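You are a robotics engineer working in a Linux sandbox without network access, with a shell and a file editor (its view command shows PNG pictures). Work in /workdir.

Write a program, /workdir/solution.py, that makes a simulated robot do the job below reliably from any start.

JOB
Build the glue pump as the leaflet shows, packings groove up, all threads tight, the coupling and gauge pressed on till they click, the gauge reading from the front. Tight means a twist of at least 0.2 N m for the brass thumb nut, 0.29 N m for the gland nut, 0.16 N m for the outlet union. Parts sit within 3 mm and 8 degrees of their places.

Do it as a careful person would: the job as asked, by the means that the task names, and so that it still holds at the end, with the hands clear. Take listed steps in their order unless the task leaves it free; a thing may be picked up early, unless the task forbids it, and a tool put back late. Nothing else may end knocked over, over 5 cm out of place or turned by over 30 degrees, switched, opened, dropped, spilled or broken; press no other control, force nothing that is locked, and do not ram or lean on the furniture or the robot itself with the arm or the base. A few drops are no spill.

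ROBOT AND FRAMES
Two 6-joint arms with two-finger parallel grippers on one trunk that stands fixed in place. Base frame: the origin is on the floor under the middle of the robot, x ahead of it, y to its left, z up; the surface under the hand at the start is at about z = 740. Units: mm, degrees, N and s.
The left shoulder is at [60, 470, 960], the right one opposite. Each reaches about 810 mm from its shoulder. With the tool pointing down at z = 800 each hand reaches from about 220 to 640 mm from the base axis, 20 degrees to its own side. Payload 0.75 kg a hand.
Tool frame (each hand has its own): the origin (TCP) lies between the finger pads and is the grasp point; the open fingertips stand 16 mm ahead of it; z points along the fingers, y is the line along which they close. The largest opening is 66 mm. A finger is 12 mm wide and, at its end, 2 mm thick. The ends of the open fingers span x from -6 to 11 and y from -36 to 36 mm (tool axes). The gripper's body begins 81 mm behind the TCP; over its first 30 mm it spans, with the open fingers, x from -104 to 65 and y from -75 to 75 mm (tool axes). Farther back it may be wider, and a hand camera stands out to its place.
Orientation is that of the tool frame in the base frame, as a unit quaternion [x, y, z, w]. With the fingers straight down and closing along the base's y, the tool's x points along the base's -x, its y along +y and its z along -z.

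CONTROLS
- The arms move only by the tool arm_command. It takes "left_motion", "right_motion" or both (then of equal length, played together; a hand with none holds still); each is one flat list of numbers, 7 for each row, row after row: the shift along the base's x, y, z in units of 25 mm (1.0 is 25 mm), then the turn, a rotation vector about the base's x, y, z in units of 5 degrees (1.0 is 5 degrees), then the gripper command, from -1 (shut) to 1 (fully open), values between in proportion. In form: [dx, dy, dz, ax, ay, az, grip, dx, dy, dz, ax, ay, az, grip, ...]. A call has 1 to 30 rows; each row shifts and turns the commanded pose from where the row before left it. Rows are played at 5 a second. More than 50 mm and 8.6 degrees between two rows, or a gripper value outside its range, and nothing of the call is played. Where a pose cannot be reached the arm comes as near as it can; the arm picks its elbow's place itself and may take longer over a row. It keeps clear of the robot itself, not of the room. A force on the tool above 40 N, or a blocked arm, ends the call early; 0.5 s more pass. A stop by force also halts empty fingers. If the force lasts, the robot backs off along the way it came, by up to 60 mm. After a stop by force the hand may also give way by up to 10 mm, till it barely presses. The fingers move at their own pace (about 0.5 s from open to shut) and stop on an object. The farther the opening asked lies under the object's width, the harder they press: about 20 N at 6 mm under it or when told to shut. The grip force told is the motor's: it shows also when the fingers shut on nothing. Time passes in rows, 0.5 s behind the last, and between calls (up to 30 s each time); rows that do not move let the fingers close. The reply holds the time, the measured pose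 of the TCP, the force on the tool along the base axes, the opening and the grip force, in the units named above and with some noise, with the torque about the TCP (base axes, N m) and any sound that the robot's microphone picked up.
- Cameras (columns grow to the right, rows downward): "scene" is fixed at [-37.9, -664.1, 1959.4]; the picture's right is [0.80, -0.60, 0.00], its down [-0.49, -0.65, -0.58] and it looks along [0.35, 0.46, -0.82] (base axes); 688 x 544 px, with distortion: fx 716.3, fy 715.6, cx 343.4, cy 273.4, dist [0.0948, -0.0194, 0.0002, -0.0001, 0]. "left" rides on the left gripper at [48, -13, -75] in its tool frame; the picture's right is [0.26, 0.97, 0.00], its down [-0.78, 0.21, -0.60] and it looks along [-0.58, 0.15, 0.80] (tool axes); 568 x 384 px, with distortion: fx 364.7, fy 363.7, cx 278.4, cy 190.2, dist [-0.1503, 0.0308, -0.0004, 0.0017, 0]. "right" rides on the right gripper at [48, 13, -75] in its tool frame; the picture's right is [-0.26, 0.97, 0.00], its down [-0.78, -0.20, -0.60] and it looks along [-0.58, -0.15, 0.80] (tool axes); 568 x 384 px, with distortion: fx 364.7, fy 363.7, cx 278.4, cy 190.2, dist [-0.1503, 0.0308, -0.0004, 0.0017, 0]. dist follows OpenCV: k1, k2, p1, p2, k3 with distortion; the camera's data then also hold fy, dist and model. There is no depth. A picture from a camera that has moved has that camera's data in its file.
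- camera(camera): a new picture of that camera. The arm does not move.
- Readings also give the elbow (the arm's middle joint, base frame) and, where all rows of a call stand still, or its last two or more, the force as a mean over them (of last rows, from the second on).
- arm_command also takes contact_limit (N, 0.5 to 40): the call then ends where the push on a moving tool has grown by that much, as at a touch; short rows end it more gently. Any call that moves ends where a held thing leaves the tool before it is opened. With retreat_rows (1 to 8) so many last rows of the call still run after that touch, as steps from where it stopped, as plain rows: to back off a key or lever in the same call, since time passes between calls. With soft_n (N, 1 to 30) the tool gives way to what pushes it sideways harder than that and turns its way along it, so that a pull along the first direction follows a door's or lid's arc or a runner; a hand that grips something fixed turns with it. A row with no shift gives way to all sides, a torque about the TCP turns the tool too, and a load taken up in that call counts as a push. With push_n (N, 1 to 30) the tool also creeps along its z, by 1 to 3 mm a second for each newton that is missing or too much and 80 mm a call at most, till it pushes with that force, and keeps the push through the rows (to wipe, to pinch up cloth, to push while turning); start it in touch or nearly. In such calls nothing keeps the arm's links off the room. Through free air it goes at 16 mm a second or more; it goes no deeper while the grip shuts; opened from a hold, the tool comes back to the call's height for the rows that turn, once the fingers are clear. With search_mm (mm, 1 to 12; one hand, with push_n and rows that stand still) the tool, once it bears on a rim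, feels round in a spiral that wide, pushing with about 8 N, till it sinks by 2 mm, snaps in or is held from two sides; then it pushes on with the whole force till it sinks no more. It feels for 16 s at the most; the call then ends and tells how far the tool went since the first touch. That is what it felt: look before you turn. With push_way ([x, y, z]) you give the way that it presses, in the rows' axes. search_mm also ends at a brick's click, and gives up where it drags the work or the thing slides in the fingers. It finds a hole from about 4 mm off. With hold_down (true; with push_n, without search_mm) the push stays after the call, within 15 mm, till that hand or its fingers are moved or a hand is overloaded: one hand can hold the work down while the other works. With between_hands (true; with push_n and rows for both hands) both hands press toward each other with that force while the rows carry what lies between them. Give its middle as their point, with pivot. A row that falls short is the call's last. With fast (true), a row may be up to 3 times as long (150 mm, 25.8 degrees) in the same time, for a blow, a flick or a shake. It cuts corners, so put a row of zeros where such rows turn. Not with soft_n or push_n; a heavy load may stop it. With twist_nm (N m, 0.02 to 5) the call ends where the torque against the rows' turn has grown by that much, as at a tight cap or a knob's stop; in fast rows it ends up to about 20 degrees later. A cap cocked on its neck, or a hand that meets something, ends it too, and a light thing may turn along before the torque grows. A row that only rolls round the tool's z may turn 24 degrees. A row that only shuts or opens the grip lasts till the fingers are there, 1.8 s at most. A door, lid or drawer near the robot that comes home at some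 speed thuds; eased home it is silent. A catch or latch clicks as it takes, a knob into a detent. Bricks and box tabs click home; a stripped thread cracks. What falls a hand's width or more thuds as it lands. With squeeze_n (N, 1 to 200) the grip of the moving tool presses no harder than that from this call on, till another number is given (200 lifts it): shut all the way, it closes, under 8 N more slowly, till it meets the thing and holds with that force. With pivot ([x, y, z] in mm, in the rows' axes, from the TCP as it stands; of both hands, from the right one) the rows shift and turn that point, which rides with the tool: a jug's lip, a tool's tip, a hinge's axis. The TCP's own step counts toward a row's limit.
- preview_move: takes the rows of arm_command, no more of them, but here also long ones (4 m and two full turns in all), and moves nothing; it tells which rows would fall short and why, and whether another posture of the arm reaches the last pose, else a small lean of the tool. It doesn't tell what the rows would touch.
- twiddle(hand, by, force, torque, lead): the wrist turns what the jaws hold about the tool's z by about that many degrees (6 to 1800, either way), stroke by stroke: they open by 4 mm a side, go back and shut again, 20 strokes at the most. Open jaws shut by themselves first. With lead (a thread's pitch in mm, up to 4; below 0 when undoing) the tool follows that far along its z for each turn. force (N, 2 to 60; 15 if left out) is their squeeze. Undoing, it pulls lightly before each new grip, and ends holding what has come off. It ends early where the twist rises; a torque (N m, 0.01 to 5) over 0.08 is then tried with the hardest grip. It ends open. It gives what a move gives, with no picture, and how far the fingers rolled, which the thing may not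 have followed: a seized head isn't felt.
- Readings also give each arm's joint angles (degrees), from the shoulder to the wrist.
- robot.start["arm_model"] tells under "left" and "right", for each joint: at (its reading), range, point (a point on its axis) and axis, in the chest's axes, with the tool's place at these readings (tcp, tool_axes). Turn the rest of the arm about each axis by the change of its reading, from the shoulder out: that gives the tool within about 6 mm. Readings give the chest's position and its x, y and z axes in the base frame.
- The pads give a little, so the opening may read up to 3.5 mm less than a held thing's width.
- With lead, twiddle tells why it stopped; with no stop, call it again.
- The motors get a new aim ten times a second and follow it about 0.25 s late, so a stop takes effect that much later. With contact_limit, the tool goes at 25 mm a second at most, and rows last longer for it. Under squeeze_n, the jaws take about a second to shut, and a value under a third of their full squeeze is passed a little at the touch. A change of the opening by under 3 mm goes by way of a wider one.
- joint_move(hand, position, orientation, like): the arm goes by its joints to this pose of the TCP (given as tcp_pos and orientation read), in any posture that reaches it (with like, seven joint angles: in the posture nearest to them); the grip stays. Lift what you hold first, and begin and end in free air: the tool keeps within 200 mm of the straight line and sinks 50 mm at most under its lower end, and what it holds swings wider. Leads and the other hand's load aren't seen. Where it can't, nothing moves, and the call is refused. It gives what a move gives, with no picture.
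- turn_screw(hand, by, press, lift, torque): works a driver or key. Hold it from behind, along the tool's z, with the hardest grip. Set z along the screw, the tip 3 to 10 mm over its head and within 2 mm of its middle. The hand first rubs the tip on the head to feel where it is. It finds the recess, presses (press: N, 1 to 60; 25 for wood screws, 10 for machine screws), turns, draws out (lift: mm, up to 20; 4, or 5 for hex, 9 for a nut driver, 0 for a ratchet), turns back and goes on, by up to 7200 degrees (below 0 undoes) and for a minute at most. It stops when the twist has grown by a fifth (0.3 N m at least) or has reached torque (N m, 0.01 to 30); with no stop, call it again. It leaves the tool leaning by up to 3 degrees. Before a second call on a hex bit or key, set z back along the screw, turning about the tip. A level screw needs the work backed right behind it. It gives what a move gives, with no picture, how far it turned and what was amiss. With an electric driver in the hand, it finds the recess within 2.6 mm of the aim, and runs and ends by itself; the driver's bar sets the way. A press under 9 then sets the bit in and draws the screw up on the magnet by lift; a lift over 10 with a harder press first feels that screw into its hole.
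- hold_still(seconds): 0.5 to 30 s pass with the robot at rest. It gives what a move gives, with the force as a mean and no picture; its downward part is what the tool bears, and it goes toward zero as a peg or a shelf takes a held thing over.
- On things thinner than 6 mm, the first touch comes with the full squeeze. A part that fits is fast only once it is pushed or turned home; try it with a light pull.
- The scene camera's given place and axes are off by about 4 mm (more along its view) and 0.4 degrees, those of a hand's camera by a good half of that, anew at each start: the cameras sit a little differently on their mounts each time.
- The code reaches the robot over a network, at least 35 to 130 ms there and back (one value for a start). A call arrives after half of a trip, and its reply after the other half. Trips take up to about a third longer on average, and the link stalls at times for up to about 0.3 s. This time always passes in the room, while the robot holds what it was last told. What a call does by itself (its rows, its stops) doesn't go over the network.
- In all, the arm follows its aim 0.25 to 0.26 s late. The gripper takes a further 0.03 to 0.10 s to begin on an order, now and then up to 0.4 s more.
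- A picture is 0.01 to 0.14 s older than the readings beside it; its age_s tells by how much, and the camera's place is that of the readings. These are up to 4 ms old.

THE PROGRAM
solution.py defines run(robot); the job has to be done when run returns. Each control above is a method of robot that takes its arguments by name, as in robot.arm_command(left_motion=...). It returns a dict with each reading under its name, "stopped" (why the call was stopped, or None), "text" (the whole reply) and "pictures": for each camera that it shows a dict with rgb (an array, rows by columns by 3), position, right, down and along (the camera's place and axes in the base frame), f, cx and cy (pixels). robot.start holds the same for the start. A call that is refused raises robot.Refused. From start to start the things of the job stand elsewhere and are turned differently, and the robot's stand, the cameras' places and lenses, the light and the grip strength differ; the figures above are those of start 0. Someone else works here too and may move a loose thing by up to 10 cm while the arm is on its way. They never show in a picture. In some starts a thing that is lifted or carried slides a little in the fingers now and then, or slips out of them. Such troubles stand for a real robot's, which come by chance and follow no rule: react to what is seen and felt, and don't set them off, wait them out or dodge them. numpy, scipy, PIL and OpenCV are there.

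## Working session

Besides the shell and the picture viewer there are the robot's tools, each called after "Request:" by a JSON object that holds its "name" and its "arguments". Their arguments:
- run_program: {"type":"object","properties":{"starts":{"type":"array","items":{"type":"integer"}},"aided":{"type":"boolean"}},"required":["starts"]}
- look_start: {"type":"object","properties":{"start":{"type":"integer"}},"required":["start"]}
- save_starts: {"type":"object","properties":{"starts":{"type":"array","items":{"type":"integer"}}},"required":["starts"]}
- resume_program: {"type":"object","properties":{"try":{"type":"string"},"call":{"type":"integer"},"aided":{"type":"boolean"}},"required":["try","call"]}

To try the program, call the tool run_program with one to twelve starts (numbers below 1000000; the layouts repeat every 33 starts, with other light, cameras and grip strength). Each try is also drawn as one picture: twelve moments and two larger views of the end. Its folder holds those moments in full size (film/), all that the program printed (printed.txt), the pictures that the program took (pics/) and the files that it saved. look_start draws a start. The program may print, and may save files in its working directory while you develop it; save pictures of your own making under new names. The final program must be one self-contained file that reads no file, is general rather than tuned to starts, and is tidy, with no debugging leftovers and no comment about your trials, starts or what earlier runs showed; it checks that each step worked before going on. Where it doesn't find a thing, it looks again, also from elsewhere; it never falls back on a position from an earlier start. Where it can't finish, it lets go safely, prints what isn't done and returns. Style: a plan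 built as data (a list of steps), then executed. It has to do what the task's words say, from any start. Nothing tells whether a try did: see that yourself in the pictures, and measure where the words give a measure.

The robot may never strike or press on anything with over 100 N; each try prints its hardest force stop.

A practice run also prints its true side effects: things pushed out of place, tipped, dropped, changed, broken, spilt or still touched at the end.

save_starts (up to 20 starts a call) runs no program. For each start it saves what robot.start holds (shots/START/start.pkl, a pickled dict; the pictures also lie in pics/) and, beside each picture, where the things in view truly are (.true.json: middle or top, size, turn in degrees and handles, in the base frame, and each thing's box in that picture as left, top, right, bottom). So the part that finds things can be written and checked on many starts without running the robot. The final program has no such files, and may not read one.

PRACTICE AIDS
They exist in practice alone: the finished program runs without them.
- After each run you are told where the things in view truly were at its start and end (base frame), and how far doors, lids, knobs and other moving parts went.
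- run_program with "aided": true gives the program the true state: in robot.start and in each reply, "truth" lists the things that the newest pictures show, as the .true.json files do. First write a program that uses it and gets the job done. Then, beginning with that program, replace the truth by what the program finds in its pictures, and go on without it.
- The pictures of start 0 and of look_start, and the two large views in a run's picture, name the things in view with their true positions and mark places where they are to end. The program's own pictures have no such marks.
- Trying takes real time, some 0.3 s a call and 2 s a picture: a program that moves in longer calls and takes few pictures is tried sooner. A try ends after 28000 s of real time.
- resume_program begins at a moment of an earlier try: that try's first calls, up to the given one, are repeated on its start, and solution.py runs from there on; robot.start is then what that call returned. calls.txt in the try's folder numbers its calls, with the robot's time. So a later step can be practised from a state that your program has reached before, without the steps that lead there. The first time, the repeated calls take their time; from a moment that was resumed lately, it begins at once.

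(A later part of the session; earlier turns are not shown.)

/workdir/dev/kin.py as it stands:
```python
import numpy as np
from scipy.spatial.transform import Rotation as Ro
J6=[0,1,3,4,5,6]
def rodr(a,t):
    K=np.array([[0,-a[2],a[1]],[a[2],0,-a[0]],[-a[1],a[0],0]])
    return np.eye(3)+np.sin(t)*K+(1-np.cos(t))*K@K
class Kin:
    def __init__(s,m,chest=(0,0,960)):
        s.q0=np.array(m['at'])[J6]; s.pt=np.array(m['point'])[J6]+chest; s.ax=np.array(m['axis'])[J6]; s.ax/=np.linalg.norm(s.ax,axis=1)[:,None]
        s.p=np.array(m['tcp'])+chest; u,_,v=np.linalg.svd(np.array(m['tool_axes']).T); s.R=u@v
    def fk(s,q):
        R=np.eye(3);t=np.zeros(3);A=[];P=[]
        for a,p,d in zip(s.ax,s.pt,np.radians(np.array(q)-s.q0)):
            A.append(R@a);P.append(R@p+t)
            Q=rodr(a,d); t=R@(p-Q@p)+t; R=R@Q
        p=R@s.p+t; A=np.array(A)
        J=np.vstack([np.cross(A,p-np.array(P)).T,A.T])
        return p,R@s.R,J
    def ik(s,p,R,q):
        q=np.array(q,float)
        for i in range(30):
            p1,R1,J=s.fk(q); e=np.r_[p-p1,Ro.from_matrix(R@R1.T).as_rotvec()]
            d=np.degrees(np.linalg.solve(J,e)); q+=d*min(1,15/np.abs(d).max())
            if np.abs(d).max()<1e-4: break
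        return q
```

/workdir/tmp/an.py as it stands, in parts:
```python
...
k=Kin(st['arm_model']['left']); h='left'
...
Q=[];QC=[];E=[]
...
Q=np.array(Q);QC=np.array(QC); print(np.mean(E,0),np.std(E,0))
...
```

View /workdir/tmp/a.png

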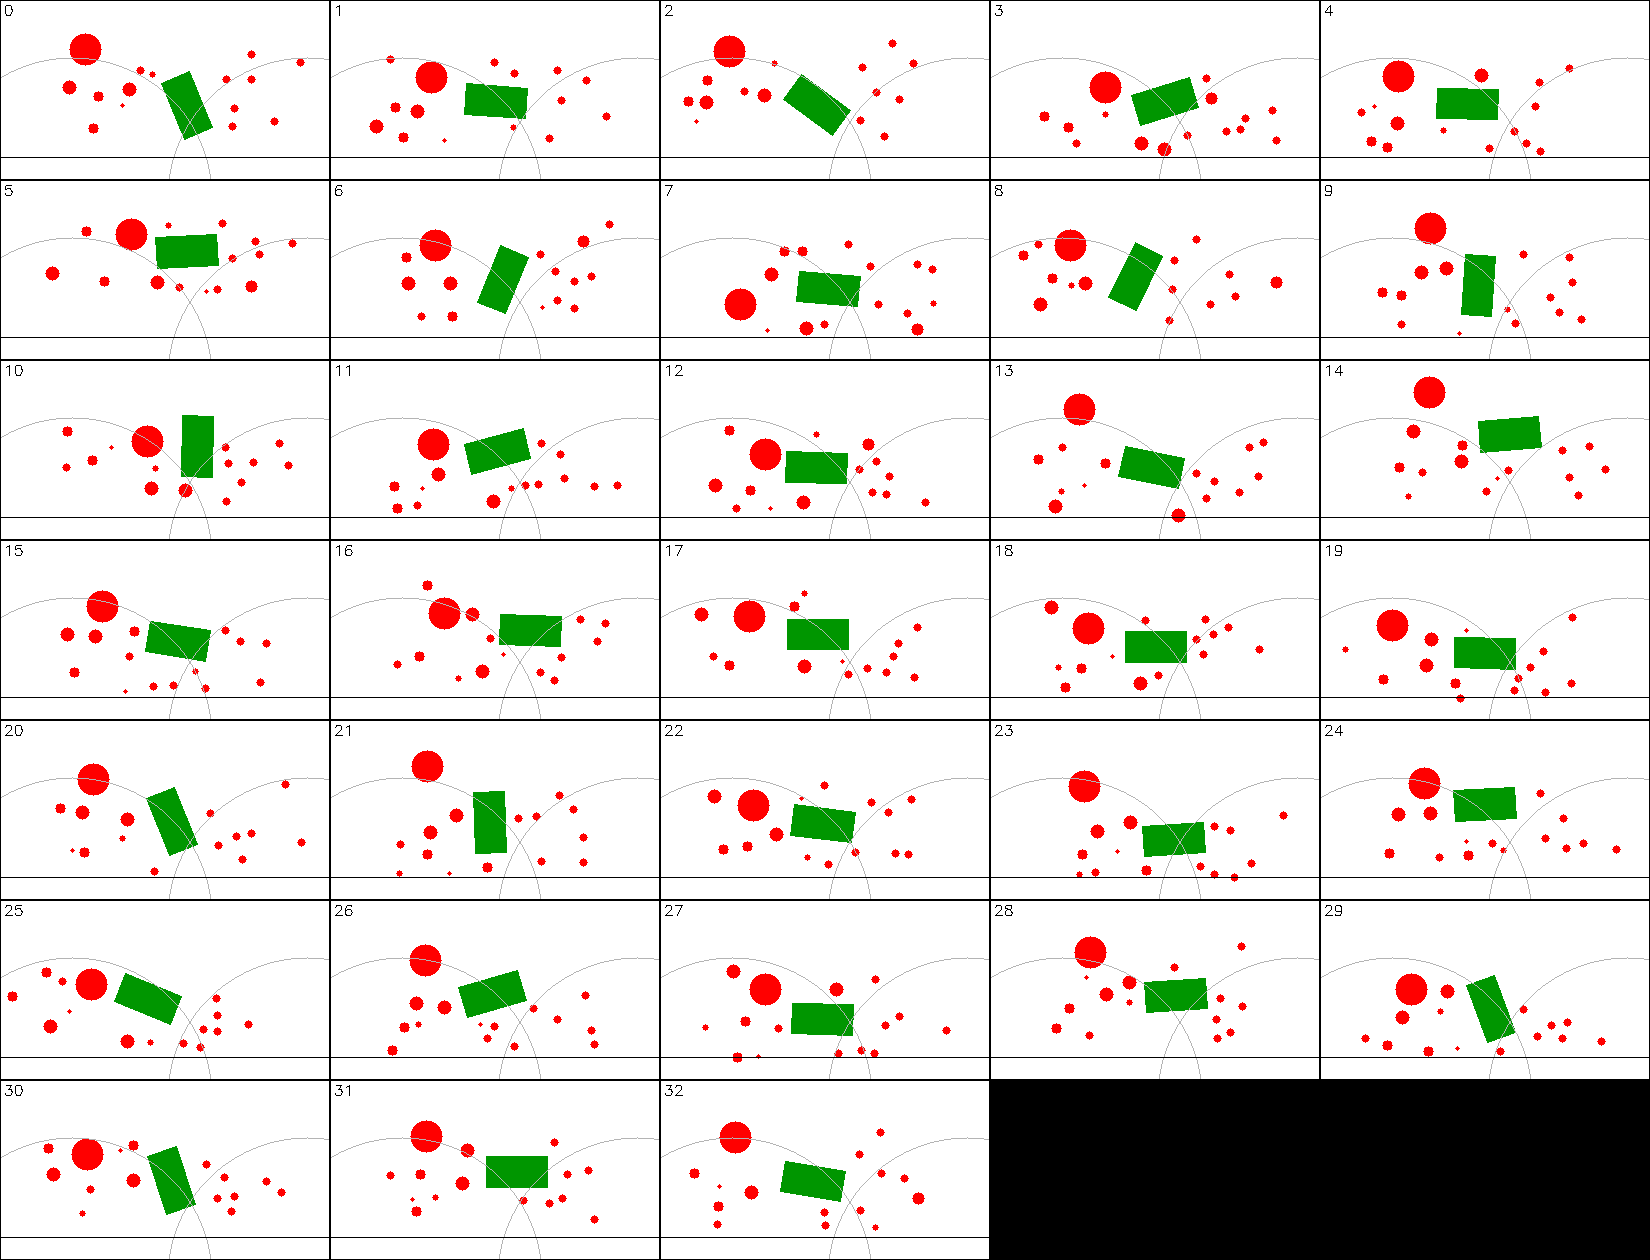

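```bash
cd /workdir; ls runs/00[6-9]_start0 runs/01*_start0 | head -80; cat tmp/an.py; python3 -c "
import pickle
d=pickle.load(open('runs/006_start0/id.pkl','rb')); print(type(d),len(d)); print(d[1])
"; cat solution.py | head -60
```

```text
runs/006_start0:
calls.txt
film
film.png
id.pkl
pics
printed.txt
solution.py

runs/007_start0:
calls.txt
film
film.png
log.pkl
pics
printed.txt
solution.py

runs/008_start0:
calls.txt
film
film.png
log.pkl
pics
printed.txt
solution.py

runs/009_start0:
calls.txt
film
film.png
log.pkl
pics
printed.txt
solution.py

runs/010_start0:
calls.txt
film
film.png
log.pkl
pics
printed.txt
solution.py

runs/011_start0:
calls.txt
film
film.png
log.pkl
pics
printed.txt
solution.py

runs/012_start0:
calls.txt
film
film.png
log.pkl
pics
printed.txt
solution.py
import sys,pickle; sys.path.insert(0,'dev')
from kin import *
import cv2
st,L=pickle.load(open('runs/006_start0/id.pkl','rb'))
k=Kin(st['arm_model']['left']); h='left'
pc=np.array(st[h+'_tcp_pos']);Rc=Ro.from_quat(st[h+'_orientation']).as_matrix()
Q=[];QC=[];E=[]
for i,(d,w,kw,r) in enumerate(L):
    pc=pc+d;Rc=Ro.from_rotvec(w,degrees=True).as_matrix()@Rc
    q=np.array(r[h+'_joint angles'])[J6]; p=np.array(r[h+'_tcp_pos'])
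    qc=k.ik(pc,Rc,q); Q.append(q);QC.append(qc); E.append(k.fk(q)[0]-p)
Q=np.array(Q);QC=np.array(QC); print(np.mean(E,0),np.std(E,0))
im=np.full((6*220,1900,3),255,np.uint8)
for j in range(6):
    lo=min(Q[:,j].min(),QC[:,j].min());hi=max(Q[:,j].max(),QC[:,j].max())
    for A,c in ((Q,(0,0,255)),(QC,(255,0,0))):
        pts=np.c_[np.arange(len(Q))*7.7+10,j*220+210-(A[:,j]-lo)/(hi-lo)*200].astype(np.int32)
        cv2.polylines(im,[pts],False,c,1,cv2.LINE_AA)
    cv2.putText(im,f'j{j} range {hi-lo:.1f}',(5,j*220+20),0,.6,(0,0,0))
cv2.imwrite('tmp/a.png',im)
<class 'tuple'> 2
[(array([ 52.3, -30.8, -76.5]), array([ -0.60219303,  -0.27535356, -40.85493295]), {}, {'stopped': None, 'text': "clock: 1.8\nleft_tcp_pos: [426.6, 151.0, 932.8]\nleft_orientation: [0.349, 0.937, -0.005, -0.003]\nleft_contact_force: [-13.3, 10.4, -1.8]\nleft_wrist_torque: [-0.03, 0.04, 0.03]\nleft_opening: 66.0\nleft_finger_force: 0.0\nleft_joint angles: [40.7, 28.0, 0.0, 74.4, 0.7, 77.7, -0.3]\nleft_elbow: [206.1, 343.9, 1197.0]\nright_tcp_pos: [265.5, -116.5, 1084.2]\nright_orientation: [-0.001, 1.0, -0.006, -0.004]\nright_contact_force: [-3.1, -3.7, -3.7]\nright_wrist_torque: [0.35, -0.08, 0.04]\nright_opening: 66.0\nright_finger_force: 0.2\nright_joint angles: [59.8, 10.8, 0.0, 71.5, 0.0, 98.5, 59.7]\nright_elbow: [118.0, -370.9, 1244.2]\nleft joints allow a turn about the tool's z of: [170.0, -170.0]\nchest position: [0.1, 0.1, 960.0]\nchest axes: [[1.0, 0.0, 0.0], [0.0, 1.0, 0.0], [0.0, 0.0, 1.0]]", 'clock': 1.8, 'left_tcp_pos': [426.6, 151.0, 932.8], 'left_orientation': [0.349, 0.937, -0.005, -0.003], 'left_contact_force': [-13.3, 10.4, -1.8], 'left_wrist_torque': [-0.03, 0.04, 0.03], 'left_opening': 66.0, 'left_finger_force': 0.0, 'left_joint angles': [40.7, 28.0, 0.0, 74.4, 0.7, 77.7, -0.3],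 'left_elbow': [206.1, 343.9, 1197.0], 'right_tcp_pos': [265.5, -116.5, 1084.2], 'right_orientation': [-0.001, 1.0, -0.006, -0.004], 'right_contact_force': [-3.1, -3.7, -3.7], 'right_wrist_torque': [0.35, -0.08, 0.04], 'right_opening': 66.0, 'right_finger_force': 0.2, 'right_joint angles': [59.8, 10.8, 0.0, 71.5, 0.0, 98.5, 59.7], 'right_elbow': [118.0, -370.9, 1244.2], "left joints allow a turn about the tool's z of": [170.0, -170.0], 'chest position': [0.1, 0.1, 960.0], 'chest axes': [[1.0, 0.0, 0.0], [0.0, 1.0, 0.0], [0.0, 0.0, 1.0]]}), (array([0., 0., 0.]), array([0., 0., 0.]), {}, {'stopped': None, 'text': "clock: 2.6\nleft_tcp_pos: [427.8, 150.6, 932.7]\nleft_orientation: [0.349, 0.937, -0.006, -0.002]\nleft_contact_force: [-13.7, 11.6, -2.0]\nleft_mean force: [-14.1, 11.33, -2.28]\nleft_wrist_torque: [-0.14, -0.18, 0.07]\nleft_opening: 66.0\nleft_finger_force: 0.1\nleft_joint angles: [40.7, 28.2, 0.0, 74.2, 0.7, 77.7, -0.5]\nleft_elbow: [206.9, 344.1, 1196.1]\nright_tcp_pos: [265.5, -116.4, 1084.2]\nright_orientation: [-0.001, 1.0, -0.006, -0.004]\nright_contact_force: [-2.6, -3.9, -3.9]\nright_mean force: [-1.95, -4.2, -3.83]\nright_wrist_torque: [0.33, -0.08, -0.02]\nright_opening: 66.0\nright_finger_force: 0.0\nright_joint angles: [59.8, 10.8, 0.0, 71.5, 0.0, 98.6, 59.7]\nright_elbow: [118.0, -370.9, 1244.2]\nleft joints allow a turn about the tool's z of: [170.0, -170.0]\nchest position: [0.1, 0.1, 960.0]\nchest axes: [[1.0, 0.0, 0.0], [0.0, 1.0, 0.0], [0.0, 0.0, 1.0]]", 'clock': 2.6, 'left_tcp_pos': [427.8, 150.6, 932.7], 'left_orientation': [0.349, 0.937, -0.006, -0.002], 'left_contact_force': [-13.7, 11.6, -2.0], 'left_mean force': [-14.1, 11.33, -2.28], 'left_wrist_torque': [-0.14, -0.18, 0.07], 'left_opening': 66.0, 'left_finger_force': 0.1, 'left_joint angles':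 [40.7, 28.2, 0.0, 74.2, 0.7, 77.7, -0.5], 'left_elbow': [206.9, 344.1, 1196.1], 'right_tcp_pos': [265.5, -116.4, 1084.2], 'right_orientation': [-0.001, 1.0, -0.006, -0.004], 'right_contact_force': [-2.6, -3.9, -3.9], 'right_mean force': [-1.95, -4.2, -3.83], 'right_wrist_torque': [0.33, -0.08, -0.02], 'right_opening': 66.0, 'right_finger_force': 0.0, 'right_joint angles': [59.8, 10.8, 0.0, 71.5, 0.0, 98.6, 59.7], 'right_elbow': [118.0, -370.9, 1244.2], "left joints allow a turn about the tool's z of": [170.0, -170.0], 'chest position': [0.1, 0.1, 960.0], 'chest axes': [[1.0, 0.0, 0.0], [0.0, 1.0, 0.0], [0.0, 0.0, 1.0]]}), (array([0., 0., 0.]), array([0., 0., 0.]), {}, {'stopped': None, 'text': "clock: 3.4\nleft_tcp_pos: [428.0, 150.5, 932.8]\nleft_orientation: [0.349, 0.937, -0.006, -0.002]\nleft_contact_force: [-12.4, 10.3, -3.1]\nleft_mean force: [-13.6, 10.86, -2.04]\nleft_wrist_torque: [-0.15, -0.11, 0.01]\nleft_opening: 66.0\nleft_finger_force: 0.0\nleft_joint angles: [40.7, 28.2, 0.0, 74.1, 0.7, 77.7, -0.5]\nleft_elbow: [207.0, 342.9, 1196.1]\nright_tcp_pos: [265.5, -116.4, 1084.3]\nright_orientation: [-0.001, 1.0, -0.006, -0.004]\nright_contact_force: [-0.3, -3.3, -3.4]\nright_mean force: [-1.75, -3.67, -3.63]\nright_wrist_torque: [0.33, -0.07, 0.02]\nright_opening: 66.0\nright_finger_force: 0.1\nright_joint angles: [59.8, 10.8, 0.0, 71.5, 0.0, 98.6, 59.7]\nright_elbow: [118.0, -370.9, 1244.2]\nleft joints allow a turn about the tool's z of: [170.0, -170.0]\nchest position: [0.1, 0.1, 960.0]\nchest axes: [[1.0, 0.0, 0.0], [0.0, 1.0, 0.0], [0.0, 0.0, 1.0]]", 'clock': 3.4, 'left_tcp_pos': [428.0, 150.5, 932.8], 'left_orientation': [0.349, 0.937, -0.006, -0.002], 'left_contact_force': [-12.4, 10.3, -3.1], 'left_mean force': [-13.6, 10.86, -2.04], 'left_wrist_torque':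 [-0.15, -0.11, 0.01], 'left_opening': 66.0, 'left_finger_force': 0.0, 'left_joint angles': [40.7, 28.2, 0.0, 74.1, 0.7, 77.7, -0.5], 'left_elbow': [207.0, 342.9, 1196.1], 'right_tcp_pos': [265.5, -116.4, 1084.3], 'right_orientation': [-0.001, 1.0, -0.006, -0.004], 'right_contact_force': [-0.3, -3.3, -3.4], 'right_mean force': [-1.75, -3.67, -3.63], 'right_wrist_torque': [0.33, -0.07, 0.02], 'right_opening': 66.0, 'right_finger_force': 0.1, 'right_joint angles': [59.8, 10.8, 0.0, 71.5, 0.0, 98.6, 59.7], 'right_elbow': [118.0, -370.9, 1244.2], "left joints allow a turn about the tool's z of": [170.0, -170.0], 'chest position': [0.1, 0.1, 960.0], 'chest axes': [[1.0, 0.0, 0.0], [0.0, 1.0, 0.0], [0.0, 0.0, 1.0]]}), (array([0., 0., 0.]), array([0., 0., 0.]), {}, {'stopped': None, 'text': "clock: 4.2\nleft_tcp_pos: [428.1, 150.5, 932.8]\nleft_orientation: [0.349, 0.937, -0.006, -0.002]\nleft_contact_force: [-12.3, 10.2, -2.2]\nleft_mean force: [-12.79, 10.51, -1.62]\nleft_wrist_torque: [-0.13, -0.14, 0.03]\nleft_opening: 66.0\nleft_finger_force: 0.0\nleft_joint angles: [40.7, 28.2, 0.0, 74.1, 0.7, 77.7, -0.5]\nleft_elbow: [207.0, 342.9, 1196.1]\nright_tcp_pos: [265.5, -116.4, 1084.3]\nright_orientation: [-0.001, 1.0, -0.006, -0.004]\nright_contact_force: [-1.1, -3.9, -3.4]\nright_mean force: [-1.71, -3.71, -2.8]\nright_wrist_torque: [0.26, -0.08, -0.01]\nright_opening: 66.0\nright_finger_force: 0.1\nright_joint angles: [59.8, 10.8, 0.0, 71.5, 0.0, 98.6, 59.7]\nright_elbow: [118.0, -370.9, 1244.2]\nleft joints allow a turn about the tool's z of: [170.0, -170.0]\nchest position: [0.1, 0.1, 960.0]\nchest axes: [[1.0, 0.0, 0.0], [0.0, 1.0, 0.0], [0.0, 0.0, 1.0]]", 'clock': 4.2, 'left_tcp_pos': [428.1, 150.5, 932.8], 'left_orientation': [0.349, 0.937, -0.006, -0.002], 'left_contact_force':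 [-12.3, 10.2, -2.2], 'left_mean force': [-12.79, 10.51, -1.62], 'left_wrist_torque': [-0.13, -0.14, 0.03], 'left_opening': 66.0, 'left_finger_force': 0.0, 'left_joint angles': [40.7, 28.2, 0.0, 74.1, 0.7, 77.7, -0.5], 'left_elbow': [207.0, 342.9, 1196.1], 'right_tcp_pos': [265.5, -116.4, 1084.3], 'right_orientation': [-0.001, 1.0, -0.006, -0.004], 'right_contact_force': [-1.1, -3.9, -3.4], 'right_mean force': [-1.71, -3.71, -2.8], 'right_wrist_torque': [0.26, -0.08, -0.01], 'right_opening': 66.0, 'right_finger_force': 0.1, 'right_joint angles': [59.8, 10.8, 0.0, 71.5, 0.0, 98.6, 59.7], 'right_elbow': [118.0, -370.9, 1244.2], "left joints allow a turn about the tool's z of": [170.0, -170.0], 'chest position': [0.1, 0.1, 960.0], 'chest axes': [[1.0, 0.0, 0.0], [0.0, 1.0, 0.0], [0.0, 0.0, 1.0]]}), (array([0., 0., 3.]), array([0., 0., 0.]), {}, {'stopped': None, 'text': "clock: 4.9\nleft_tcp_pos: [427.6, 151.0, 932.9]\nleft_orientation: [0.349, 0.937, -0.005, -0.004]\nleft_contact_force: [-10.0, 9.1, -3.2]\nleft_wrist_torque: [-0.23, -0.24, 0.04]\nleft_opening: 66.0\nleft_finger_force: 0.1\nleft_joint angles: [40.7, 28.2, 0.0, 74.1, 0.7, 77.9, -0.5]\nleft_elbow: [207.0, 342.9, 1196.1]\nright_tcp_pos: [265.5, -116.4, 1084.4]\nright_orientation: [-0.001, 1.0, -0.006, -0.004]\nright_contact_force: [-0.6, -3.2, -1.9]\nright_wrist_torque: [0.26, -0.09, 0.0]\nright_opening: 66.0\nright_finger_force: 0.1\nright_joint angles: [59.8, 10.8, 0.0, 71.4, 0.0, 98.6, 59.7]\nright_elbow: [118.0, -370.9, 1244.2]\nleft joints allow a turn about the tool's z of: [170.0, -170.0]\nchest position: [0.1, 0.1, 960.0]\nchest axes: [[1.0, 0.0, 0.0], [0.0, 1.0, 0.0], [0.0, 0.0, 1.0]]", 'clock': 4.9, 'left_tcp_pos': [427.6, 151.0, 932.9], 'left_orientation': [0.349, 0.937, -0.005, -0.004], 'left_contact_force':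 [-10.0, 9.1, -3.2], 'left_wrist_torque': [-0.23, -0.24, 0.04], 'left_opening': 66.0, 'left_finger_force': 0.1, 'left_joint angles': [40.7, 28.2, 0.0, 74.1, 0.7, 77.9, -0.5], 'left_elbow': [207.0, 342.9, 1196.1], 'right_tcp_pos': [265.5, -116.4, 1084.4], 'right_orientation': [-0.001, 1.0, -0.006, -0.004], 'right_contact_force': [-0.6, -3.2, -1.9], 'right_wrist_torque': [0.26, -0.09, 0.0], 'right_opening': 66.0, 'right_finger_force': 0.1, 'right_joint angles': [59.8, 10.8, 0.0, 71.4, 0.0, 98.6, 59.7], 'right_elbow': [118.0, -370.9, 1244.2], "left joints allow a turn about the tool's z of": [170.0, -170.0], 'chest position': [0.1, 0.1, 960.0], 'chest axes': [[1.0, 0.0, 0.0], [0.0, 1.0, 0.0], [0.0, 0.0, 1.0]]}), (array([0., 0., 3.]), array([0., 0., 0.]), {}, {'stopped': None, 'text': "clock: 5.7\nleft_tcp_pos: [427.2, 151.4, 934.6]\nleft_orientation: [0.349, 0.937, -0.004, -0.005]\nleft_contact_force: [-11.3, 9.4, -3.7]\nleft_wrist_torque: [-0.23, -0.2, 0.02]\nleft_opening: 66.0\nleft_finger_force: 0.0\nleft_joint angles: [40.6, 28.2, 0.0, 73.7, 0.7, 78.5, -0.5]\nleft_elbow: [207.0, 342.9, 1196.1]\nright_tcp_pos: [265.5, -116.4, 1084.4]\nright_orientation: [-0.001, 1.0, -0.006, -0.004]\nright_contact_force: [-0.4, -3.9, -2.3]\nright_wrist_torque: [0.28, -0.05, 0.02]\nright_opening: 66.0\nright_finger_force: 0.1\nright_joint angles: [59.8, 10.8, 0.0, 71.4, 0.0, 98.6, 59.7]\nright_elbow: [118.0, -370.9, 1244.2]\nleft joints allow a turn about the tool's z of: [170.0, -170.0]\nchest position: [0.1, 0.1, 960.0]\nchest axes: [[1.0, 0.0, 0.0], [0.0, 1.0, 0.0], [0.0, 0.0, 1.0]]", 'clock': 5.7, 'left_tcp_pos': [427.2, 151.4, 934.6], 'left_orientation': [0.349, 0.937, -0.004, -0.005], 'left_contact_force': [-11.3, 9.4, -3.7], 'left_wrist_torque': [-0.23, -0.2, 0.02], 'left_opening':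 66.0, 'left_finger_force': 0.0, 'left_joint angles': [40.6, 28.2, 0.0, 73.7, 0.7, 78.5, -0.5], 'left_elbow': [207.0, 342.9, 1196.1], 'right_tcp_pos': [265.5, -116.4, 1084.4], 'right_orientation': [-0.001, 1.0, -0.006, -0.004], 'right_contact_force': [-0.4, -3.9, -2.3], 'right_wrist_torque': [0.28, -0.05, 0.02], 'right_opening': 66.0, 'right_finger_force': 0.1, 'right_joint angles': [59.8, 10.8, 0.0, 71.4, 0.0, 98.6, 59.7], 'right_elbow': [118.0, -370.9, 1244.2], "left joints allow a turn about the tool's z of": [170.0, -170.0], 'chest position': [0.1, 0.1, 960.0], 'chest axes': [[1.0, 0.0, 0.0], [0.0, 1.0, 0.0], [0.0, 0.0, 1.0]]}), (array([0., 0., 3.]), array([0., 0., 0.]), {}, {'stopped': None, 'text': "clock: 6.5\nleft_tcp_pos: [427.1, 151.6, 935.6]\nleft_orientation: [0.349, 0.937, -0.004, -0.007]\nleft_contact_force: [-11.1, 8.1, -4.2]\nleft_wrist_torque: [-0.25, -0.26, 0.03]\nleft_opening: 66.0\nleft_finger_force: 0.1\nleft_joint angles: [40.6, 28.2, 0.0, 73.5, 0.7, 78.9, -0.5]\nleft_elbow: [207.0, 342.9, 1196.1]\nright_tcp_pos: [265.5, -116.4, 1084.4]\nright_orientation: [-0.001, 1.0, -0.006, -0.004]\nright_contact_force: [-0.6, -2.8, -1.6]\nright_wrist_torque: [0.26, -0.03, 0.04]\nright_opening: 66.0\nright_finger_force: 0.0\nright_joint angles: [59.8, 10.8, 0.0, 71.4, 0.0, 98.6, 59.7]\nright_elbow: [118.0, -370.9, 1244.2]\nleft joints allow a turn about the tool's z of: [170.0, -170.0]\nchest position: [0.1, 0.1, 960.0]\nchest axes: [[1.0, 0.0, 0.0], [0.0, 1.0, 0.0], [0.0, 0.0, 1.0]]", 'clock': 6.5, 'left_tcp_pos': [427.1, 151.6, 935.6], 'left_orientation': [0.349, 0.937, -0.004, -0.007], 'left_contact_force': [-11.1, 8.1, -4.2], 'left_wrist_torque': [-0.25, -0.26, 0.03], 'left_opening': 66.0, 'left_finger_force': 0.1, 'left_joint angles': [40.6, 28.2, 0.0, 73.5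, 0.7, 78.9, -0.5], 'left_elbow': [207.0, 342.9, 1196.1], 'right_tcp_pos': [265.5, -116.4, 1084.4], 'right_orientation': [-0.001, 1.0, -0.006, -0.004], 'right_contact_force': [-0.6, -2.8, -1.6], 'right_wrist_torque': [0.26, -0.03, 0.04], 'right_opening': 66.0, 'right_finger_force': 0.0, 'right_joint angles': [59.8, 10.8, 0.0, 71.4, 0.0, 98.6, 59.7], 'right_elbow': [118.0, -370.9, 1244.2], "left joints allow a turn about the tool's z of": [170.0, -170.0], 'chest position': [0.1, 0.1, 960.0], 'chest axes': [[1.0, 0.0, 0.0], [0.0, 1.0, 0.0], [0.0, 0.0, 1.0]]}), (array([0., 0., 3.]), array([0., 0., 0.]), {}, {'stopped': None, 'text': "clock: 7.2\nleft_tcp_pos: [427.8, 151.0, 938.9]\nleft_orientation: [0.349, 0.937, -0.004, -0.006]\nleft_contact_force: [-10.2, 9.7, -4.8]\nleft_wrist_torque: [-0.23, -0.25, 0.06]\nleft_opening: 66.0\nleft_finger_force: 0.0\nleft_joint angles: [40.6, 28.2, 0.0, 72.9, 0.7, 79.5, -0.5]\nleft_elbow: [207.0, 342.9, 1196.1]\nright_tcp_pos: [265.4, -116.4, 1084.5]\nright_orientation: [-0.001, 1.0, -0.006, -0.004]\nright_contact_force: [-0.8, -1.9, -2.8]\nright_wrist_torque: [0.19, -0.04, 0.01]\nright_opening: 66.0\nright_finger_force: 0.1\nright_joint angles: [59.8, 10.8, 0.0, 71.4, 0.0, 98.6, 59.7]\nright_elbow: [118.0, -370.9, 1244.2]\nleft joints allow a turn about the tool's z of: [170.0, -170.0]\nchest position: [0.1, 0.1, 960.0]\nchest ax< truncated 398056 characters >371.1, 1242.9], "left joints allow a turn about the tool's z of": [170.0, -170.0], 'chest position': [0.1, 0.1, 960.0], 'chest axes': [[1.0, 0.0, 0.0], [0.0, 1.0, 0.0], [0.0, 0.0, 1.0]]}), (array([ -0.,  -0., -20.]), array([0., 0., 0.]), {}, {'stopped': None, 'text': "clock: 182.5\nleft_tcp_pos: [428.8, 150.9, 956.6]\nleft_orientation: [0.349, 0.937, -0.005, -0.008]\nleft_contact_force: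 [10.4, -7.7, 3.6]\nleft_wrist_torque: [0.16, 0.27, -0.02]\nleft_opening: 66.0\nleft_finger_force: 0.1\nleft_joint angles: [40.6, 27.9, 0.0, 69.9, 0.8, 83.0, -0.5]\nleft_elbow: [206.9, 344.0, 1197.1]\nright_tcp_pos: [265.3, -116.4, 1084.3]\nright_orientation: [-0.001, 1.0, -0.007, -0.004]\nright_contact_force: [0.2, -0.4, -0.2]\nright_wrist_torque: [-0.01, -0.02, 0.01]\nright_opening: 66.0\nright_finger_force: 0.1\nright_joint angles: [59.9, 10.9, 0.0, 71.3, 0.0, 98.7, 59.8]\nright_elbow: [118.0, -371.1, 1242.9]\nleft joints allow a turn about the tool's z of: [170.0, -170.0]\nchest position: [0.1, 0.1, 960.0]\nchest axes: [[1.0, 0.0, 0.0], [0.0, 1.0, 0.0], [0.0, 0.0, 1.0]]", 'clock': 182.5, 'left_tcp_pos': [428.8, 150.9, 956.6], 'left_orientation': [0.349, 0.937, -0.005, -0.008], 'left_contact_force': [10.4, -7.7, 3.6], 'left_wrist_torque': [0.16, 0.27, -0.02], 'left_opening': 66.0, 'left_finger_force': 0.1, 'left_joint angles': [40.6, 27.9, 0.0, 69.9, 0.8, 83.0, -0.5], 'left_elbow': [206.9, 344.0, 1197.1], 'right_tcp_pos': [265.3, -116.4, 1084.3], 'right_orientation': [-0.001, 1.0, -0.007, -0.004], 'right_contact_force': [0.2, -0.4, -0.2], 'right_wrist_torque': [-0.01, -0.02, 0.01], 'right_opening': 66.0, 'right_finger_force': 0.1, 'right_joint angles': [59.9, 10.9, 0.0, 71.3, 0.0, 98.7, 59.8], 'right_elbow': [118.0, -371.1, 1242.9], "left joints allow a turn about the tool's z of": [170.0, -170.0], 'chest position': [0.1, 0.1, 960.0], 'chest axes': [[1.0, 0.0, 0.0], [0.0, 1.0, 0.0], [0.0, 0.0, 1.0]]}), (array([ -0.,  -0., -20.]), array([0., 0., 0.]), {}, {'stopped': None, 'text': "clock: 183.3\nleft_tcp_pos: [428.6, 150.9, 942.6]\nleft_orientation: [0.349, 0.937, -0.006, -0.004]\nleft_contact_force: [5.6, -4.7, 5.1]\nleft_wrist_torque: [0.23, 0.25, 0.01]\nleft_opening: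 66.0\nleft_finger_force: 0.0\nleft_joint angles: [40.6, 27.9, 0.0, 72.6, 0.8, 79.7, -0.5]\nleft_elbow: [206.9, 344.0, 1197.1]\nright_tcp_pos: [265.3, -116.4, 1084.3]\nright_orientation: [-0.001, 1.0, -0.007, -0.004]\nright_contact_force: [-0.1, 0.0, -0.3]\nright_wrist_torque: [-0.03, -0.01, 0.02]\nright_opening: 66.0\nright_finger_force: 0.1\nright_joint angles: [59.9, 10.9, 0.0, 71.3, 0.0, 98.7, 59.8]\nright_elbow: [118.0, -371.1, 1242.9]\nleft joints allow a turn about the tool's z of: [170.0, -170.0]\nchest position: [0.1, 0.1, 960.0]\nchest axes: [[1.0, 0.0, 0.0], [0.0, 1.0, 0.0], [0.0, 0.0, 1.0]]", 'clock': 183.3, 'left_tcp_pos': [428.6, 150.9, 942.6], 'left_orientation': [0.349, 0.937, -0.006, -0.004], 'left_contact_force': [5.6, -4.7, 5.1], 'left_wrist_torque': [0.23, 0.25, 0.01], 'left_opening': 66.0, 'left_finger_force': 0.0, 'left_joint angles': [40.6, 27.9, 0.0, 72.6, 0.8, 79.7, -0.5], 'left_elbow': [206.9, 344.0, 1197.1], 'right_tcp_pos': [265.3, -116.4, 1084.3], 'right_orientation': [-0.001, 1.0, -0.007, -0.004], 'right_contact_force': [-0.1, 0.0, -0.3], 'right_wrist_torque': [-0.03, -0.01, 0.02], 'right_opening': 66.0, 'right_finger_force': 0.1, 'right_joint angles': [59.9, 10.9, 0.0, 71.3, 0.0, 98.7, 59.8], 'right_elbow': [118.0, -371.1, 1242.9], "left joints allow a turn about the tool's z of": [170.0, -170.0], 'chest position': [0.1, 0.1, 960.0], 'chest axes': [[1.0, 0.0, 0.0], [0.0, 1.0, 0.0], [0.0, 0.0, 1.0]]}), (array([ -0.,  -0., -20.]), array([0., 0., 0.]), {}, {'stopped': None, 'text': "clock: 184.1\nleft_tcp_pos: [430.1, 149.8, 928.1]\nleft_orientation: [0.349, 0.937, -0.008, 0.002]\nleft_contact_force: [0.6, -1.7, 6.7]\nleft_wrist_torque: [0.22, 0.25, 0.01]\nleft_opening: 66.0\nleft_finger_force: 0.0\nleft_joint angles: [40.6, 28.5, 0.0, 74.4, 0.8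, 76.7, -0.5]\nleft_elbow: [209.0, 343.1, 1195.1]\nright_tcp_pos: [265.3, -116.4, 1084.3]\nright_orientation: [-0.001, 1.0, -0.007, -0.004]\nright_contact_force: [-0.3, -0.4, -0.2]\nright_wrist_torque: [0.0, -0.03, -0.07]\nright_opening: 66.0\nright_finger_force: 0.0\nright_joint angles: [59.9, 10.9, 0.0, 71.3, 0.0, 98.7, 59.8]\nright_elbow: [118.0, -371.1, 1242.9]\nleft joints allow a turn about the tool's z of: [170.0, -170.0]\nchest position: [0.1, 0.1, 960.0]\nchest axes: [[1.0, 0.0, 0.0], [0.0, 1.0, 0.0], [0.0, 0.0, 1.0]]", 'clock': 184.1, 'left_tcp_pos': [430.1, 149.8, 928.1], 'left_orientation': [0.349, 0.937, -0.008, 0.002], 'left_contact_force': [0.6, -1.7, 6.7], 'left_wrist_torque': [0.22, 0.25, 0.01], 'left_opening': 66.0, 'left_finger_force': 0.0, 'left_joint angles': [40.6, 28.5, 0.0, 74.4, 0.8, 76.7, -0.5], 'left_elbow': [209.0, 343.1, 1195.1], 'right_tcp_pos': [265.3, -116.4, 1084.3], 'right_orientation': [-0.001, 1.0, -0.007, -0.004], 'right_contact_force': [-0.3, -0.4, -0.2], 'right_wrist_torque': [0.0, -0.03, -0.07], 'right_opening': 66.0, 'right_finger_force': 0.0, 'right_joint angles': [59.9, 10.9, 0.0, 71.3, 0.0, 98.7, 59.8], 'right_elbow': [118.0, -371.1, 1242.9], "left joints allow a turn about the tool's z of": [170.0, -170.0], 'chest position': [0.1, 0.1, 960.0], 'chest axes': [[1.0, 0.0, 0.0], [0.0, 1.0, 0.0], [0.0, 0.0, 1.0]]}), (array([0., 0., 0.]), array([0., 0., 0.]), {}, {'stopped': None, 'text': "clock: 184.8\nleft_tcp_pos: [430.5, 149.6, 926.3]\nleft_orientation: [0.349, 0.937, -0.008, 0.001]\nleft_contact_force: [-0.1, -0.5, 5.8]\nleft_mean force: [-0.23, -0.92, 5.55]\nleft_wrist_torque: [0.21, 0.3, 0.05]\nleft_opening: 66.0\nleft_finger_force: 0.0\nleft_joint angles: [40.6, 28.7, 0.0, 74.5, 0.8, 76.5, -0.5]\nleft_elbow: [208.9, 342.0, 1193.9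]\nright_tcp_pos: [265.3, -116.4, 1084.3]\nright_orientation: [-0.001, 1.0, -0.007, -0.004]\nright_contact_force: [-0.3, -0.2, 0.1]\nright_mean force: [-0.19, -0.15, 0.18]\nright_wrist_torque: [0.0, 0.0, 0.01]\nright_opening: 66.0\nright_finger_force: 0.0\nright_joint angles: [59.9, 10.9, 0.0, 71.3, 0.0, 98.7, 59.8]\nright_elbow: [118.0, -371.1, 1242.9]\nleft joints allow a turn about the tool's z of: [170.0, -170.0]\nchest position: [0.1, 0.1, 960.0]\nchest axes: [[1.0, 0.0, 0.0], [0.0, 1.0, 0.0], [0.0, 0.0, 1.0]]", 'clock': 184.8, 'left_tcp_pos': [430.5, 149.6, 926.3], 'left_orientation': [0.349, 0.937, -0.008, 0.001], 'left_contact_force': [-0.1, -0.5, 5.8], 'left_mean force': [-0.23, -0.92, 5.55], 'left_wrist_torque': [0.21, 0.3, 0.05], 'left_opening': 66.0, 'left_finger_force': 0.0, 'left_joint angles': [40.6, 28.7, 0.0, 74.5, 0.8, 76.5, -0.5], 'left_elbow': [208.9, 342.0, 1193.9], 'right_tcp_pos': [265.3, -116.4, 1084.3], 'right_orientation': [-0.001, 1.0, -0.007, -0.004], 'right_contact_force': [-0.3, -0.2, 0.1], 'right_mean force': [-0.19, -0.15, 0.18], 'right_wrist_torque': [0.0, 0.0, 0.01], 'right_opening': 66.0, 'right_finger_force': 0.0, 'right_joint angles': [59.9, 10.9, 0.0, 71.3, 0.0, 98.7, 59.8], 'right_elbow': [118.0, -371.1, 1242.9], "left joints allow a turn about the tool's z of": [170.0, -170.0], 'chest position': [0.1, 0.1, 960.0], 'chest axes': [[1.0, 0.0, 0.0], [0.0, 1.0, 0.0], [0.0, 0.0, 1.0]]}), (array([ 0.,  0., 60.]), array([0., 0., 0.]), {}, {'stopped': None, 'text': "clock: 185.8\nleft_tcp_pos: [430.3, 150.5, 965.0]\nleft_orientation: [0.349, 0.937, -0.002, -0.015]\nleft_contact_force: [-3.3, 1.2, -7.0]\nleft_wrist_torque: [-0.22, -0.17, 0.02]\nleft_opening: 66.0\nleft_finger_force: 0.1\nleft_joint angles: [40.5, 28.7, 0.0, 67.0, 0.8, 85.9,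 -0.6]\nleft_elbow: [209.0, 343.2, 1194.8]\nright_tcp_pos: [265.3, -116.4, 1084.3]\nright_orientation: [-0.001, 1.0, -0.007, -0.004]\nright_contact_force: [0.2, 0.1, -0.1]\nright_wrist_torque: [-0.02, -0.01, 0.03]\nright_opening: 66.0\nright_finger_force: 0.0\nright_joint angles: [59.9, 10.9, 0.0, 71.3, 0.0, 98.7, 59.8]\nright_elbow: [118.0, -371.1, 1242.9]\nleft joints allow a turn about the tool's z of: [170.0, -170.0]\nchest position: [0.1, 0.1, 960.0]\nchest axes: [[1.0, 0.0, 0.0], [0.0, 1.0, 0.0], [0.0, 0.0, 1.0]]", 'clock': 185.8, 'left_tcp_pos': [430.3, 150.5, 965.0], 'left_orientation': [0.349, 0.937, -0.002, -0.015], 'left_contact_force': [-3.3, 1.2, -7.0], 'left_wrist_torque': [-0.22, -0.17, 0.02], 'left_opening': 66.0, 'left_finger_force': 0.1, 'left_joint angles': [40.5, 28.7, 0.0, 67.0, 0.8, 85.9, -0.6], 'left_elbow': [209.0, 343.2, 1194.8], 'right_tcp_pos': [265.3, -116.4, 1084.3], 'right_orientation': [-0.001, 1.0, -0.007, -0.004], 'right_contact_force': [0.2, 0.1, -0.1], 'right_wrist_torque': [-0.02, -0.01, 0.03], 'right_opening': 66.0, 'right_finger_force': 0.0, 'right_joint angles': [59.9, 10.9, 0.0, 71.3, 0.0, 98.7, 59.8], 'right_elbow': [118.0, -371.1, 1242.9], "left joints allow a turn about the tool's z of": [170.0, -170.0], 'chest position': [0.1, 0.1, 960.0], 'chest axes': [[1.0, 0.0, 0.0], [0.0, 1.0, 0.0], [0.0, 0.0, 1.0]]}), (array([0., 0., 0.]), array([0., 0., 0.]), {}, {'stopped': None, 'text': "clock: 186.6\nleft_tcp_pos: [430.5, 150.7, 966.2]\nleft_orientation: [0.349, 0.937, -0.002, -0.015]\nleft_contact_force: [-0.7, -0.4, -6.3]\nleft_mean force: [-1.48, 0.32, -6.29]\nleft_wrist_torque: [-0.22, -0.28, 0.01]\nleft_opening: 66.0\nleft_finger_force: 0.1\nleft_joint angles: [40.4, 28.7, 0.0, 66.8, 0.8, 86.1, -0.6]\nleft_elbow: [209.0, 343.2, 1194.8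]\nright_tcp_pos: [265.3, -116.4, 1084.3]\nright_orientation: [-0.001, 1.0, -0.007, -0.004]\nright_contact_force: [0.5, 0.3, -0.1]\nright_mean force: [0.28, 0.27, -0.21]\nright_wrist_torque: [-0.03, 0.01, 0.03]\nright_opening: 66.0\nright_finger_force: 0.0\nright_joint angles: [59.9, 10.9, 0.0, 71.3, 0.0, 98.7, 59.8]\nright_elbow: [118.0, -371.1, 1242.9]\nleft joints allow a turn about the tool's z of: [170.0, -170.0]\nchest position: [0.1, 0.1, 960.0]\nchest axes: [[1.0, 0.0, 0.0], [0.0, 1.0, 0.0], [0.0, 0.0, 1.0]]", 'clock': 186.6, 'left_tcp_pos': [430.5, 150.7, 966.2], 'left_orientation': [0.349, 0.937, -0.002, -0.015], 'left_contact_force': [-0.7, -0.4, -6.3], 'left_mean force': [-1.48, 0.32, -6.29], 'left_wrist_torque': [-0.22, -0.28, 0.01], 'left_opening': 66.0, 'left_finger_force': 0.1, 'left_joint angles': [40.4, 28.7, 0.0, 66.8, 0.8, 86.1, -0.6], 'left_elbow': [209.0, 343.2, 1194.8], 'right_tcp_pos': [265.3, -116.4, 1084.3], 'right_orientation': [-0.001, 1.0, -0.007, -0.004], 'right_contact_force': [0.5, 0.3, -0.1], 'right_mean force': [0.28, 0.27, -0.21], 'right_wrist_torque': [-0.03, 0.01, 0.03], 'right_opening': 66.0, 'right_finger_force': 0.0, 'right_joint angles': [59.9, 10.9, 0.0, 71.3, 0.0, 98.7, 59.8], 'right_elbow': [118.0, -371.1, 1242.9], "left joints allow a turn about the tool's z of": [170.0, -170.0], 'chest position': [0.1, 0.1, 960.0], 'chest axes': [[1.0, 0.0, 0.0], [0.0, 1.0, 0.0], [0.0, 0.0, 1.0]]}), (array([ -0.,  -0., -10.]), array([0., 0., 0.]), {}, {'stopped': None, 'text': "clock: 187.3\nleft_tcp_pos: [432.0, 149.3, 963.9]\nleft_orientation: [0.349, 0.937, -0.004, -0.011]\nleft_contact_force: [11.7, -10.2, 3.6]\nleft_wrist_torque: [0.22, 0.3, -0.02]\nleft_opening: 66.0\nleft_finger_force: 0.1\nleft_joint angles: [40.4, 28.7, 0.0, 67.3, 0.8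, 85.1, -0.6]\nleft_elbow: [209.0, 343.2, 1194.8]\nright_tcp_pos: [265.3, -116.4, 1084.3]\nright_orientation: [-0.001, 1.0, -0.007, -0.004]\nright_contact_force: [0.3, -0.7, -0.9]\nright_wrist_torque: [-0.01, 0.01, 0.02]\nright_opening: 66.0\nright_finger_force: 0.1\nright_joint angles: [59.9, 10.9, 0.0, 71.3, 0.0, 98.7, 59.8]\nright_elbow: [118.0, -371.1, 1242.9]\nleft joints allow a turn about the tool's z of: [170.0, -170.0]\nchest position: [0.1, 0.1, 960.0]\nchest axes: [[1.0, 0.0, 0.0], [0.0, 1.0, 0.0], [0.0, 0.0, 1.0]]", 'clock': 187.3, 'left_tcp_pos': [432.0, 149.3, 963.9], 'left_orientation': [0.349, 0.937, -0.004, -0.011], 'left_contact_force': [11.7, -10.2, 3.6], 'left_wrist_torque': [0.22, 0.3, -0.02], 'left_opening': 66.0, 'left_finger_force': 0.1, 'left_joint angles': [40.4, 28.7, 0.0, 67.3, 0.8, 85.1, -0.6], 'left_elbow': [209.0, 343.2, 1194.8], 'right_tcp_pos': [265.3, -116.4, 1084.3], 'right_orientation': [-0.001, 1.0, -0.007, -0.004], 'right_contact_force': [0.3, -0.7, -0.9], 'right_wrist_torque': [-0.01, 0.01, 0.02], 'right_opening': 66.0, 'right_finger_force': 0.1, 'right_joint angles': [59.9, 10.9, 0.0, 71.3, 0.0, 98.7, 59.8], 'right_elbow': [118.0, -371.1, 1242.9], "left joints allow a turn about the tool's z of": [170.0, -170.0], 'chest position': [0.1, 0.1, 960.0], 'chest axes': [[1.0, 0.0, 0.0], [0.0, 1.0, 0.0], [0.0, 0.0, 1.0]]})]
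import sys; sys.path.insert(0,'/workdir/dev')
from ex import *
def run(robot):
    e=Ex2(robot); rng=np.random.default_rng(0)
    e.goto('right',[300,-350,1000],DOWN,quiet=True)
    CP={'left':np.array([48,-13,-75.]),'right':np.array([48,13,-75.])}
    def side(h,name,c,dist,tilt,roll=0):
        R=ori(h,c,tilt,0); R=rot('z',roll)@R
        al=R@np.array([-.58,.15 if h=='left' else -.15,.8])
        P=np.array(c)-al*dist-R@CP[h]
        e.goto(h,[*P[:2],910],R,quiet=True); e.goto(h,P,R,still=3,quiet=True); e.cam(h,name); e.goto(h,[*P[:2],910],R,quiet=True)
    h='left'
    e.goto(h,[300,450,1000],rot('y',-50)@DOWN,quiet=True)
    for g in (1,.6,.3,0,-.3,-.6,-1):
        e.goto(h,*e.c[h],g=g,still=5,quiet=True); e.cam(h,'fing')
    e.goto(h,*e.c[h],g=1,still=3,quiet=True)
    for name,c,d in (('cage',(337,386,757),135),('piston',(466,368,790),165),('gasket',(502,483,744),135),('casting',(653,418,761),150),('cyl',(493,243,785),150),('seat',(567,199,748),135)):
        side(h,name,c,d,32,roll=(-40 if name=='seat' else 0) if name!='piston' else -25)
    side(h,'out',(516,52,765),135,32,-5); side(h,'post',(411,52,845),135,32); side(h,'nipple',(342,-27,765),135,32,-20); side(h,'pocket',(433,0,760),190,15,20)
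    side(h,'casting',(653,418,761),170,-10);
    for i in range(36):
        P=np.array([rng.uniform(280,520),rng.uniform(50,450),rng.uniform(900,980)])
        tgt=np.array([450,230])+rng.normal(0,60,2)-P[:2]; az=np.degrees(np.arctan2(tgt[1],tgt[0]))
        az0=np.degrees(np.arctan2(P[1]-470,P[0]-60)); roll=np.clip((az-az0+180)%360-180,-150,150)
        if np.linalg.norm(P[:2]-[60,470])>540: continue
        R=ori(h,P,rng.uniform(-20,10),roll)
        e.goto(h,e.c[h][0],ori(h,e.c[h][0],0,0),quiet=True)
        e.goto(h,P,R,still=3,quiet=True); e.cam(h,'cal')
    e.goto(h,e.c[h][0],ori(h,e.c[h][0],0,0),quiet=True)
    e.goto(h,[300,450,1000],DOWN,quiet=True)
    h='right'
    e.goto(h,[300,-450,1000],rot('y',-50)@DOWN,quiet=True)
    for g in (1,.6,.3,0,-.3,-.6,-1):
        e.goto(h,*e.c[h],g=g,still=5,quiet=True); e.cam(h,'fing')
    e.goto(h,*e.c[h],g=1,still=3,quiet=True)
    for name,p in (('nut',(343,-168,747)),('blue',(416,-179,744)),('white',(364,-339,744)),('gland',(308,-265,751)),('red',(485,-272,753)),('gauge',(570,-345,760)),('ring',(632,-246,744)),('union',(705,-255,760))):
        side(h,name,p,135,32,-25 if name in ('nut','blue','ring') else 0)
    e.save()
```

```bash
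cd /workdir; cat >> tmp/an.py <<'EOF'
np.set_printoptions(suppress=True,precision=2,linewidth=170)
T=[]
for (d,w,kw,r),q in zip(L,Q):
    J=k.fk(q)[2]; F=np.array(r.get('left_mean force',r['left_contact_force'])); T.append(J[:3].T@F/1000+J[3:].T@r['left_wrist_torque'])
T=np.array(T); lag=QC-Q
for j in range(6):
    ok=np.abs(lag[:,j])<3
    A=np.c_[lag[ok,j],np.ones(ok.sum())]; c=np.linalg.lstsq(A,T[ok,j],rcond=None)[0]
    print(j,'Nm/deg',c,'res',np.std(A@c-T[ok,j]).round(3),'lag pct',np.percentile(lag[:,j],[2,10,30,50,70,90,98]))
im=np.full((6*230,1900,3),255,np.uint8)
for j in range(6):
    cv2.line(im,(0,j*230+115),(1900,j*230+115),(200,200,200))
    sc=[150,60,60,150,150,150][j]
    for A,c in ((lag[:,j],(255,0,0)),(np.clip(np.r_[0,np.diff(Q[:,j])],-.7,.7),(0,0,255))):
        pts=np.c_[np.arange(len(Q))*7.7+10,j*230+115-np.clip(A*sc,-114,114)].astype(np.int32)
        if c[0]: cv2.polylines(im,[pts],False,c,1,cv2.LINE_AA)
        else:
            for p in pts: cv2.line(im,(int(p[0]),j*230+115),tuple(map(int,p)),c,2)
    cv2.putText(im,f'j{j} px/deg {sc}',(5,j*230+20),0,.6,(0,0,0))
cv2.imwrite('tmp/a.png',im)
EOF
python3 tmp/an.py
```

```text
[-0.06982238  0.00733158 -0.00320115] [0.26365796 0.28267231 0.31503531]
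0 Nm/deg [-1.26  0.4 ] res 0.284 lag pct [0.05 0.15 0.26 0.26 0.36 0.46 0.57]
1 Nm/deg [-0.12  0.16] res 1.572 lag pct [-1.81 -1.59 -0.14  0.13  0.3   0.72  0.9 ]
2 Nm/deg [-6.16 -2.43] res 2.412 lag pct [-1.27 -0.97 -0.68 -0.37 -0.21  0.06  0.29]
3 Nm/deg [0.19 0.17] res 0.131 lag pct [-1.07 -0.82 -0.7  -0.7  -0.7  -0.7  -0.57]
4 Nm/deg [4.76 0.25] res 1.784 lag pct [-0.52 -0.33 -0.11 -0.05  0.15  0.29  0.47]
5 Nm/deg [-0.09  0.05] res 0.026 lag pct [0.05 0.34 0.45 0.48 0.55 0.67 0.78]
```

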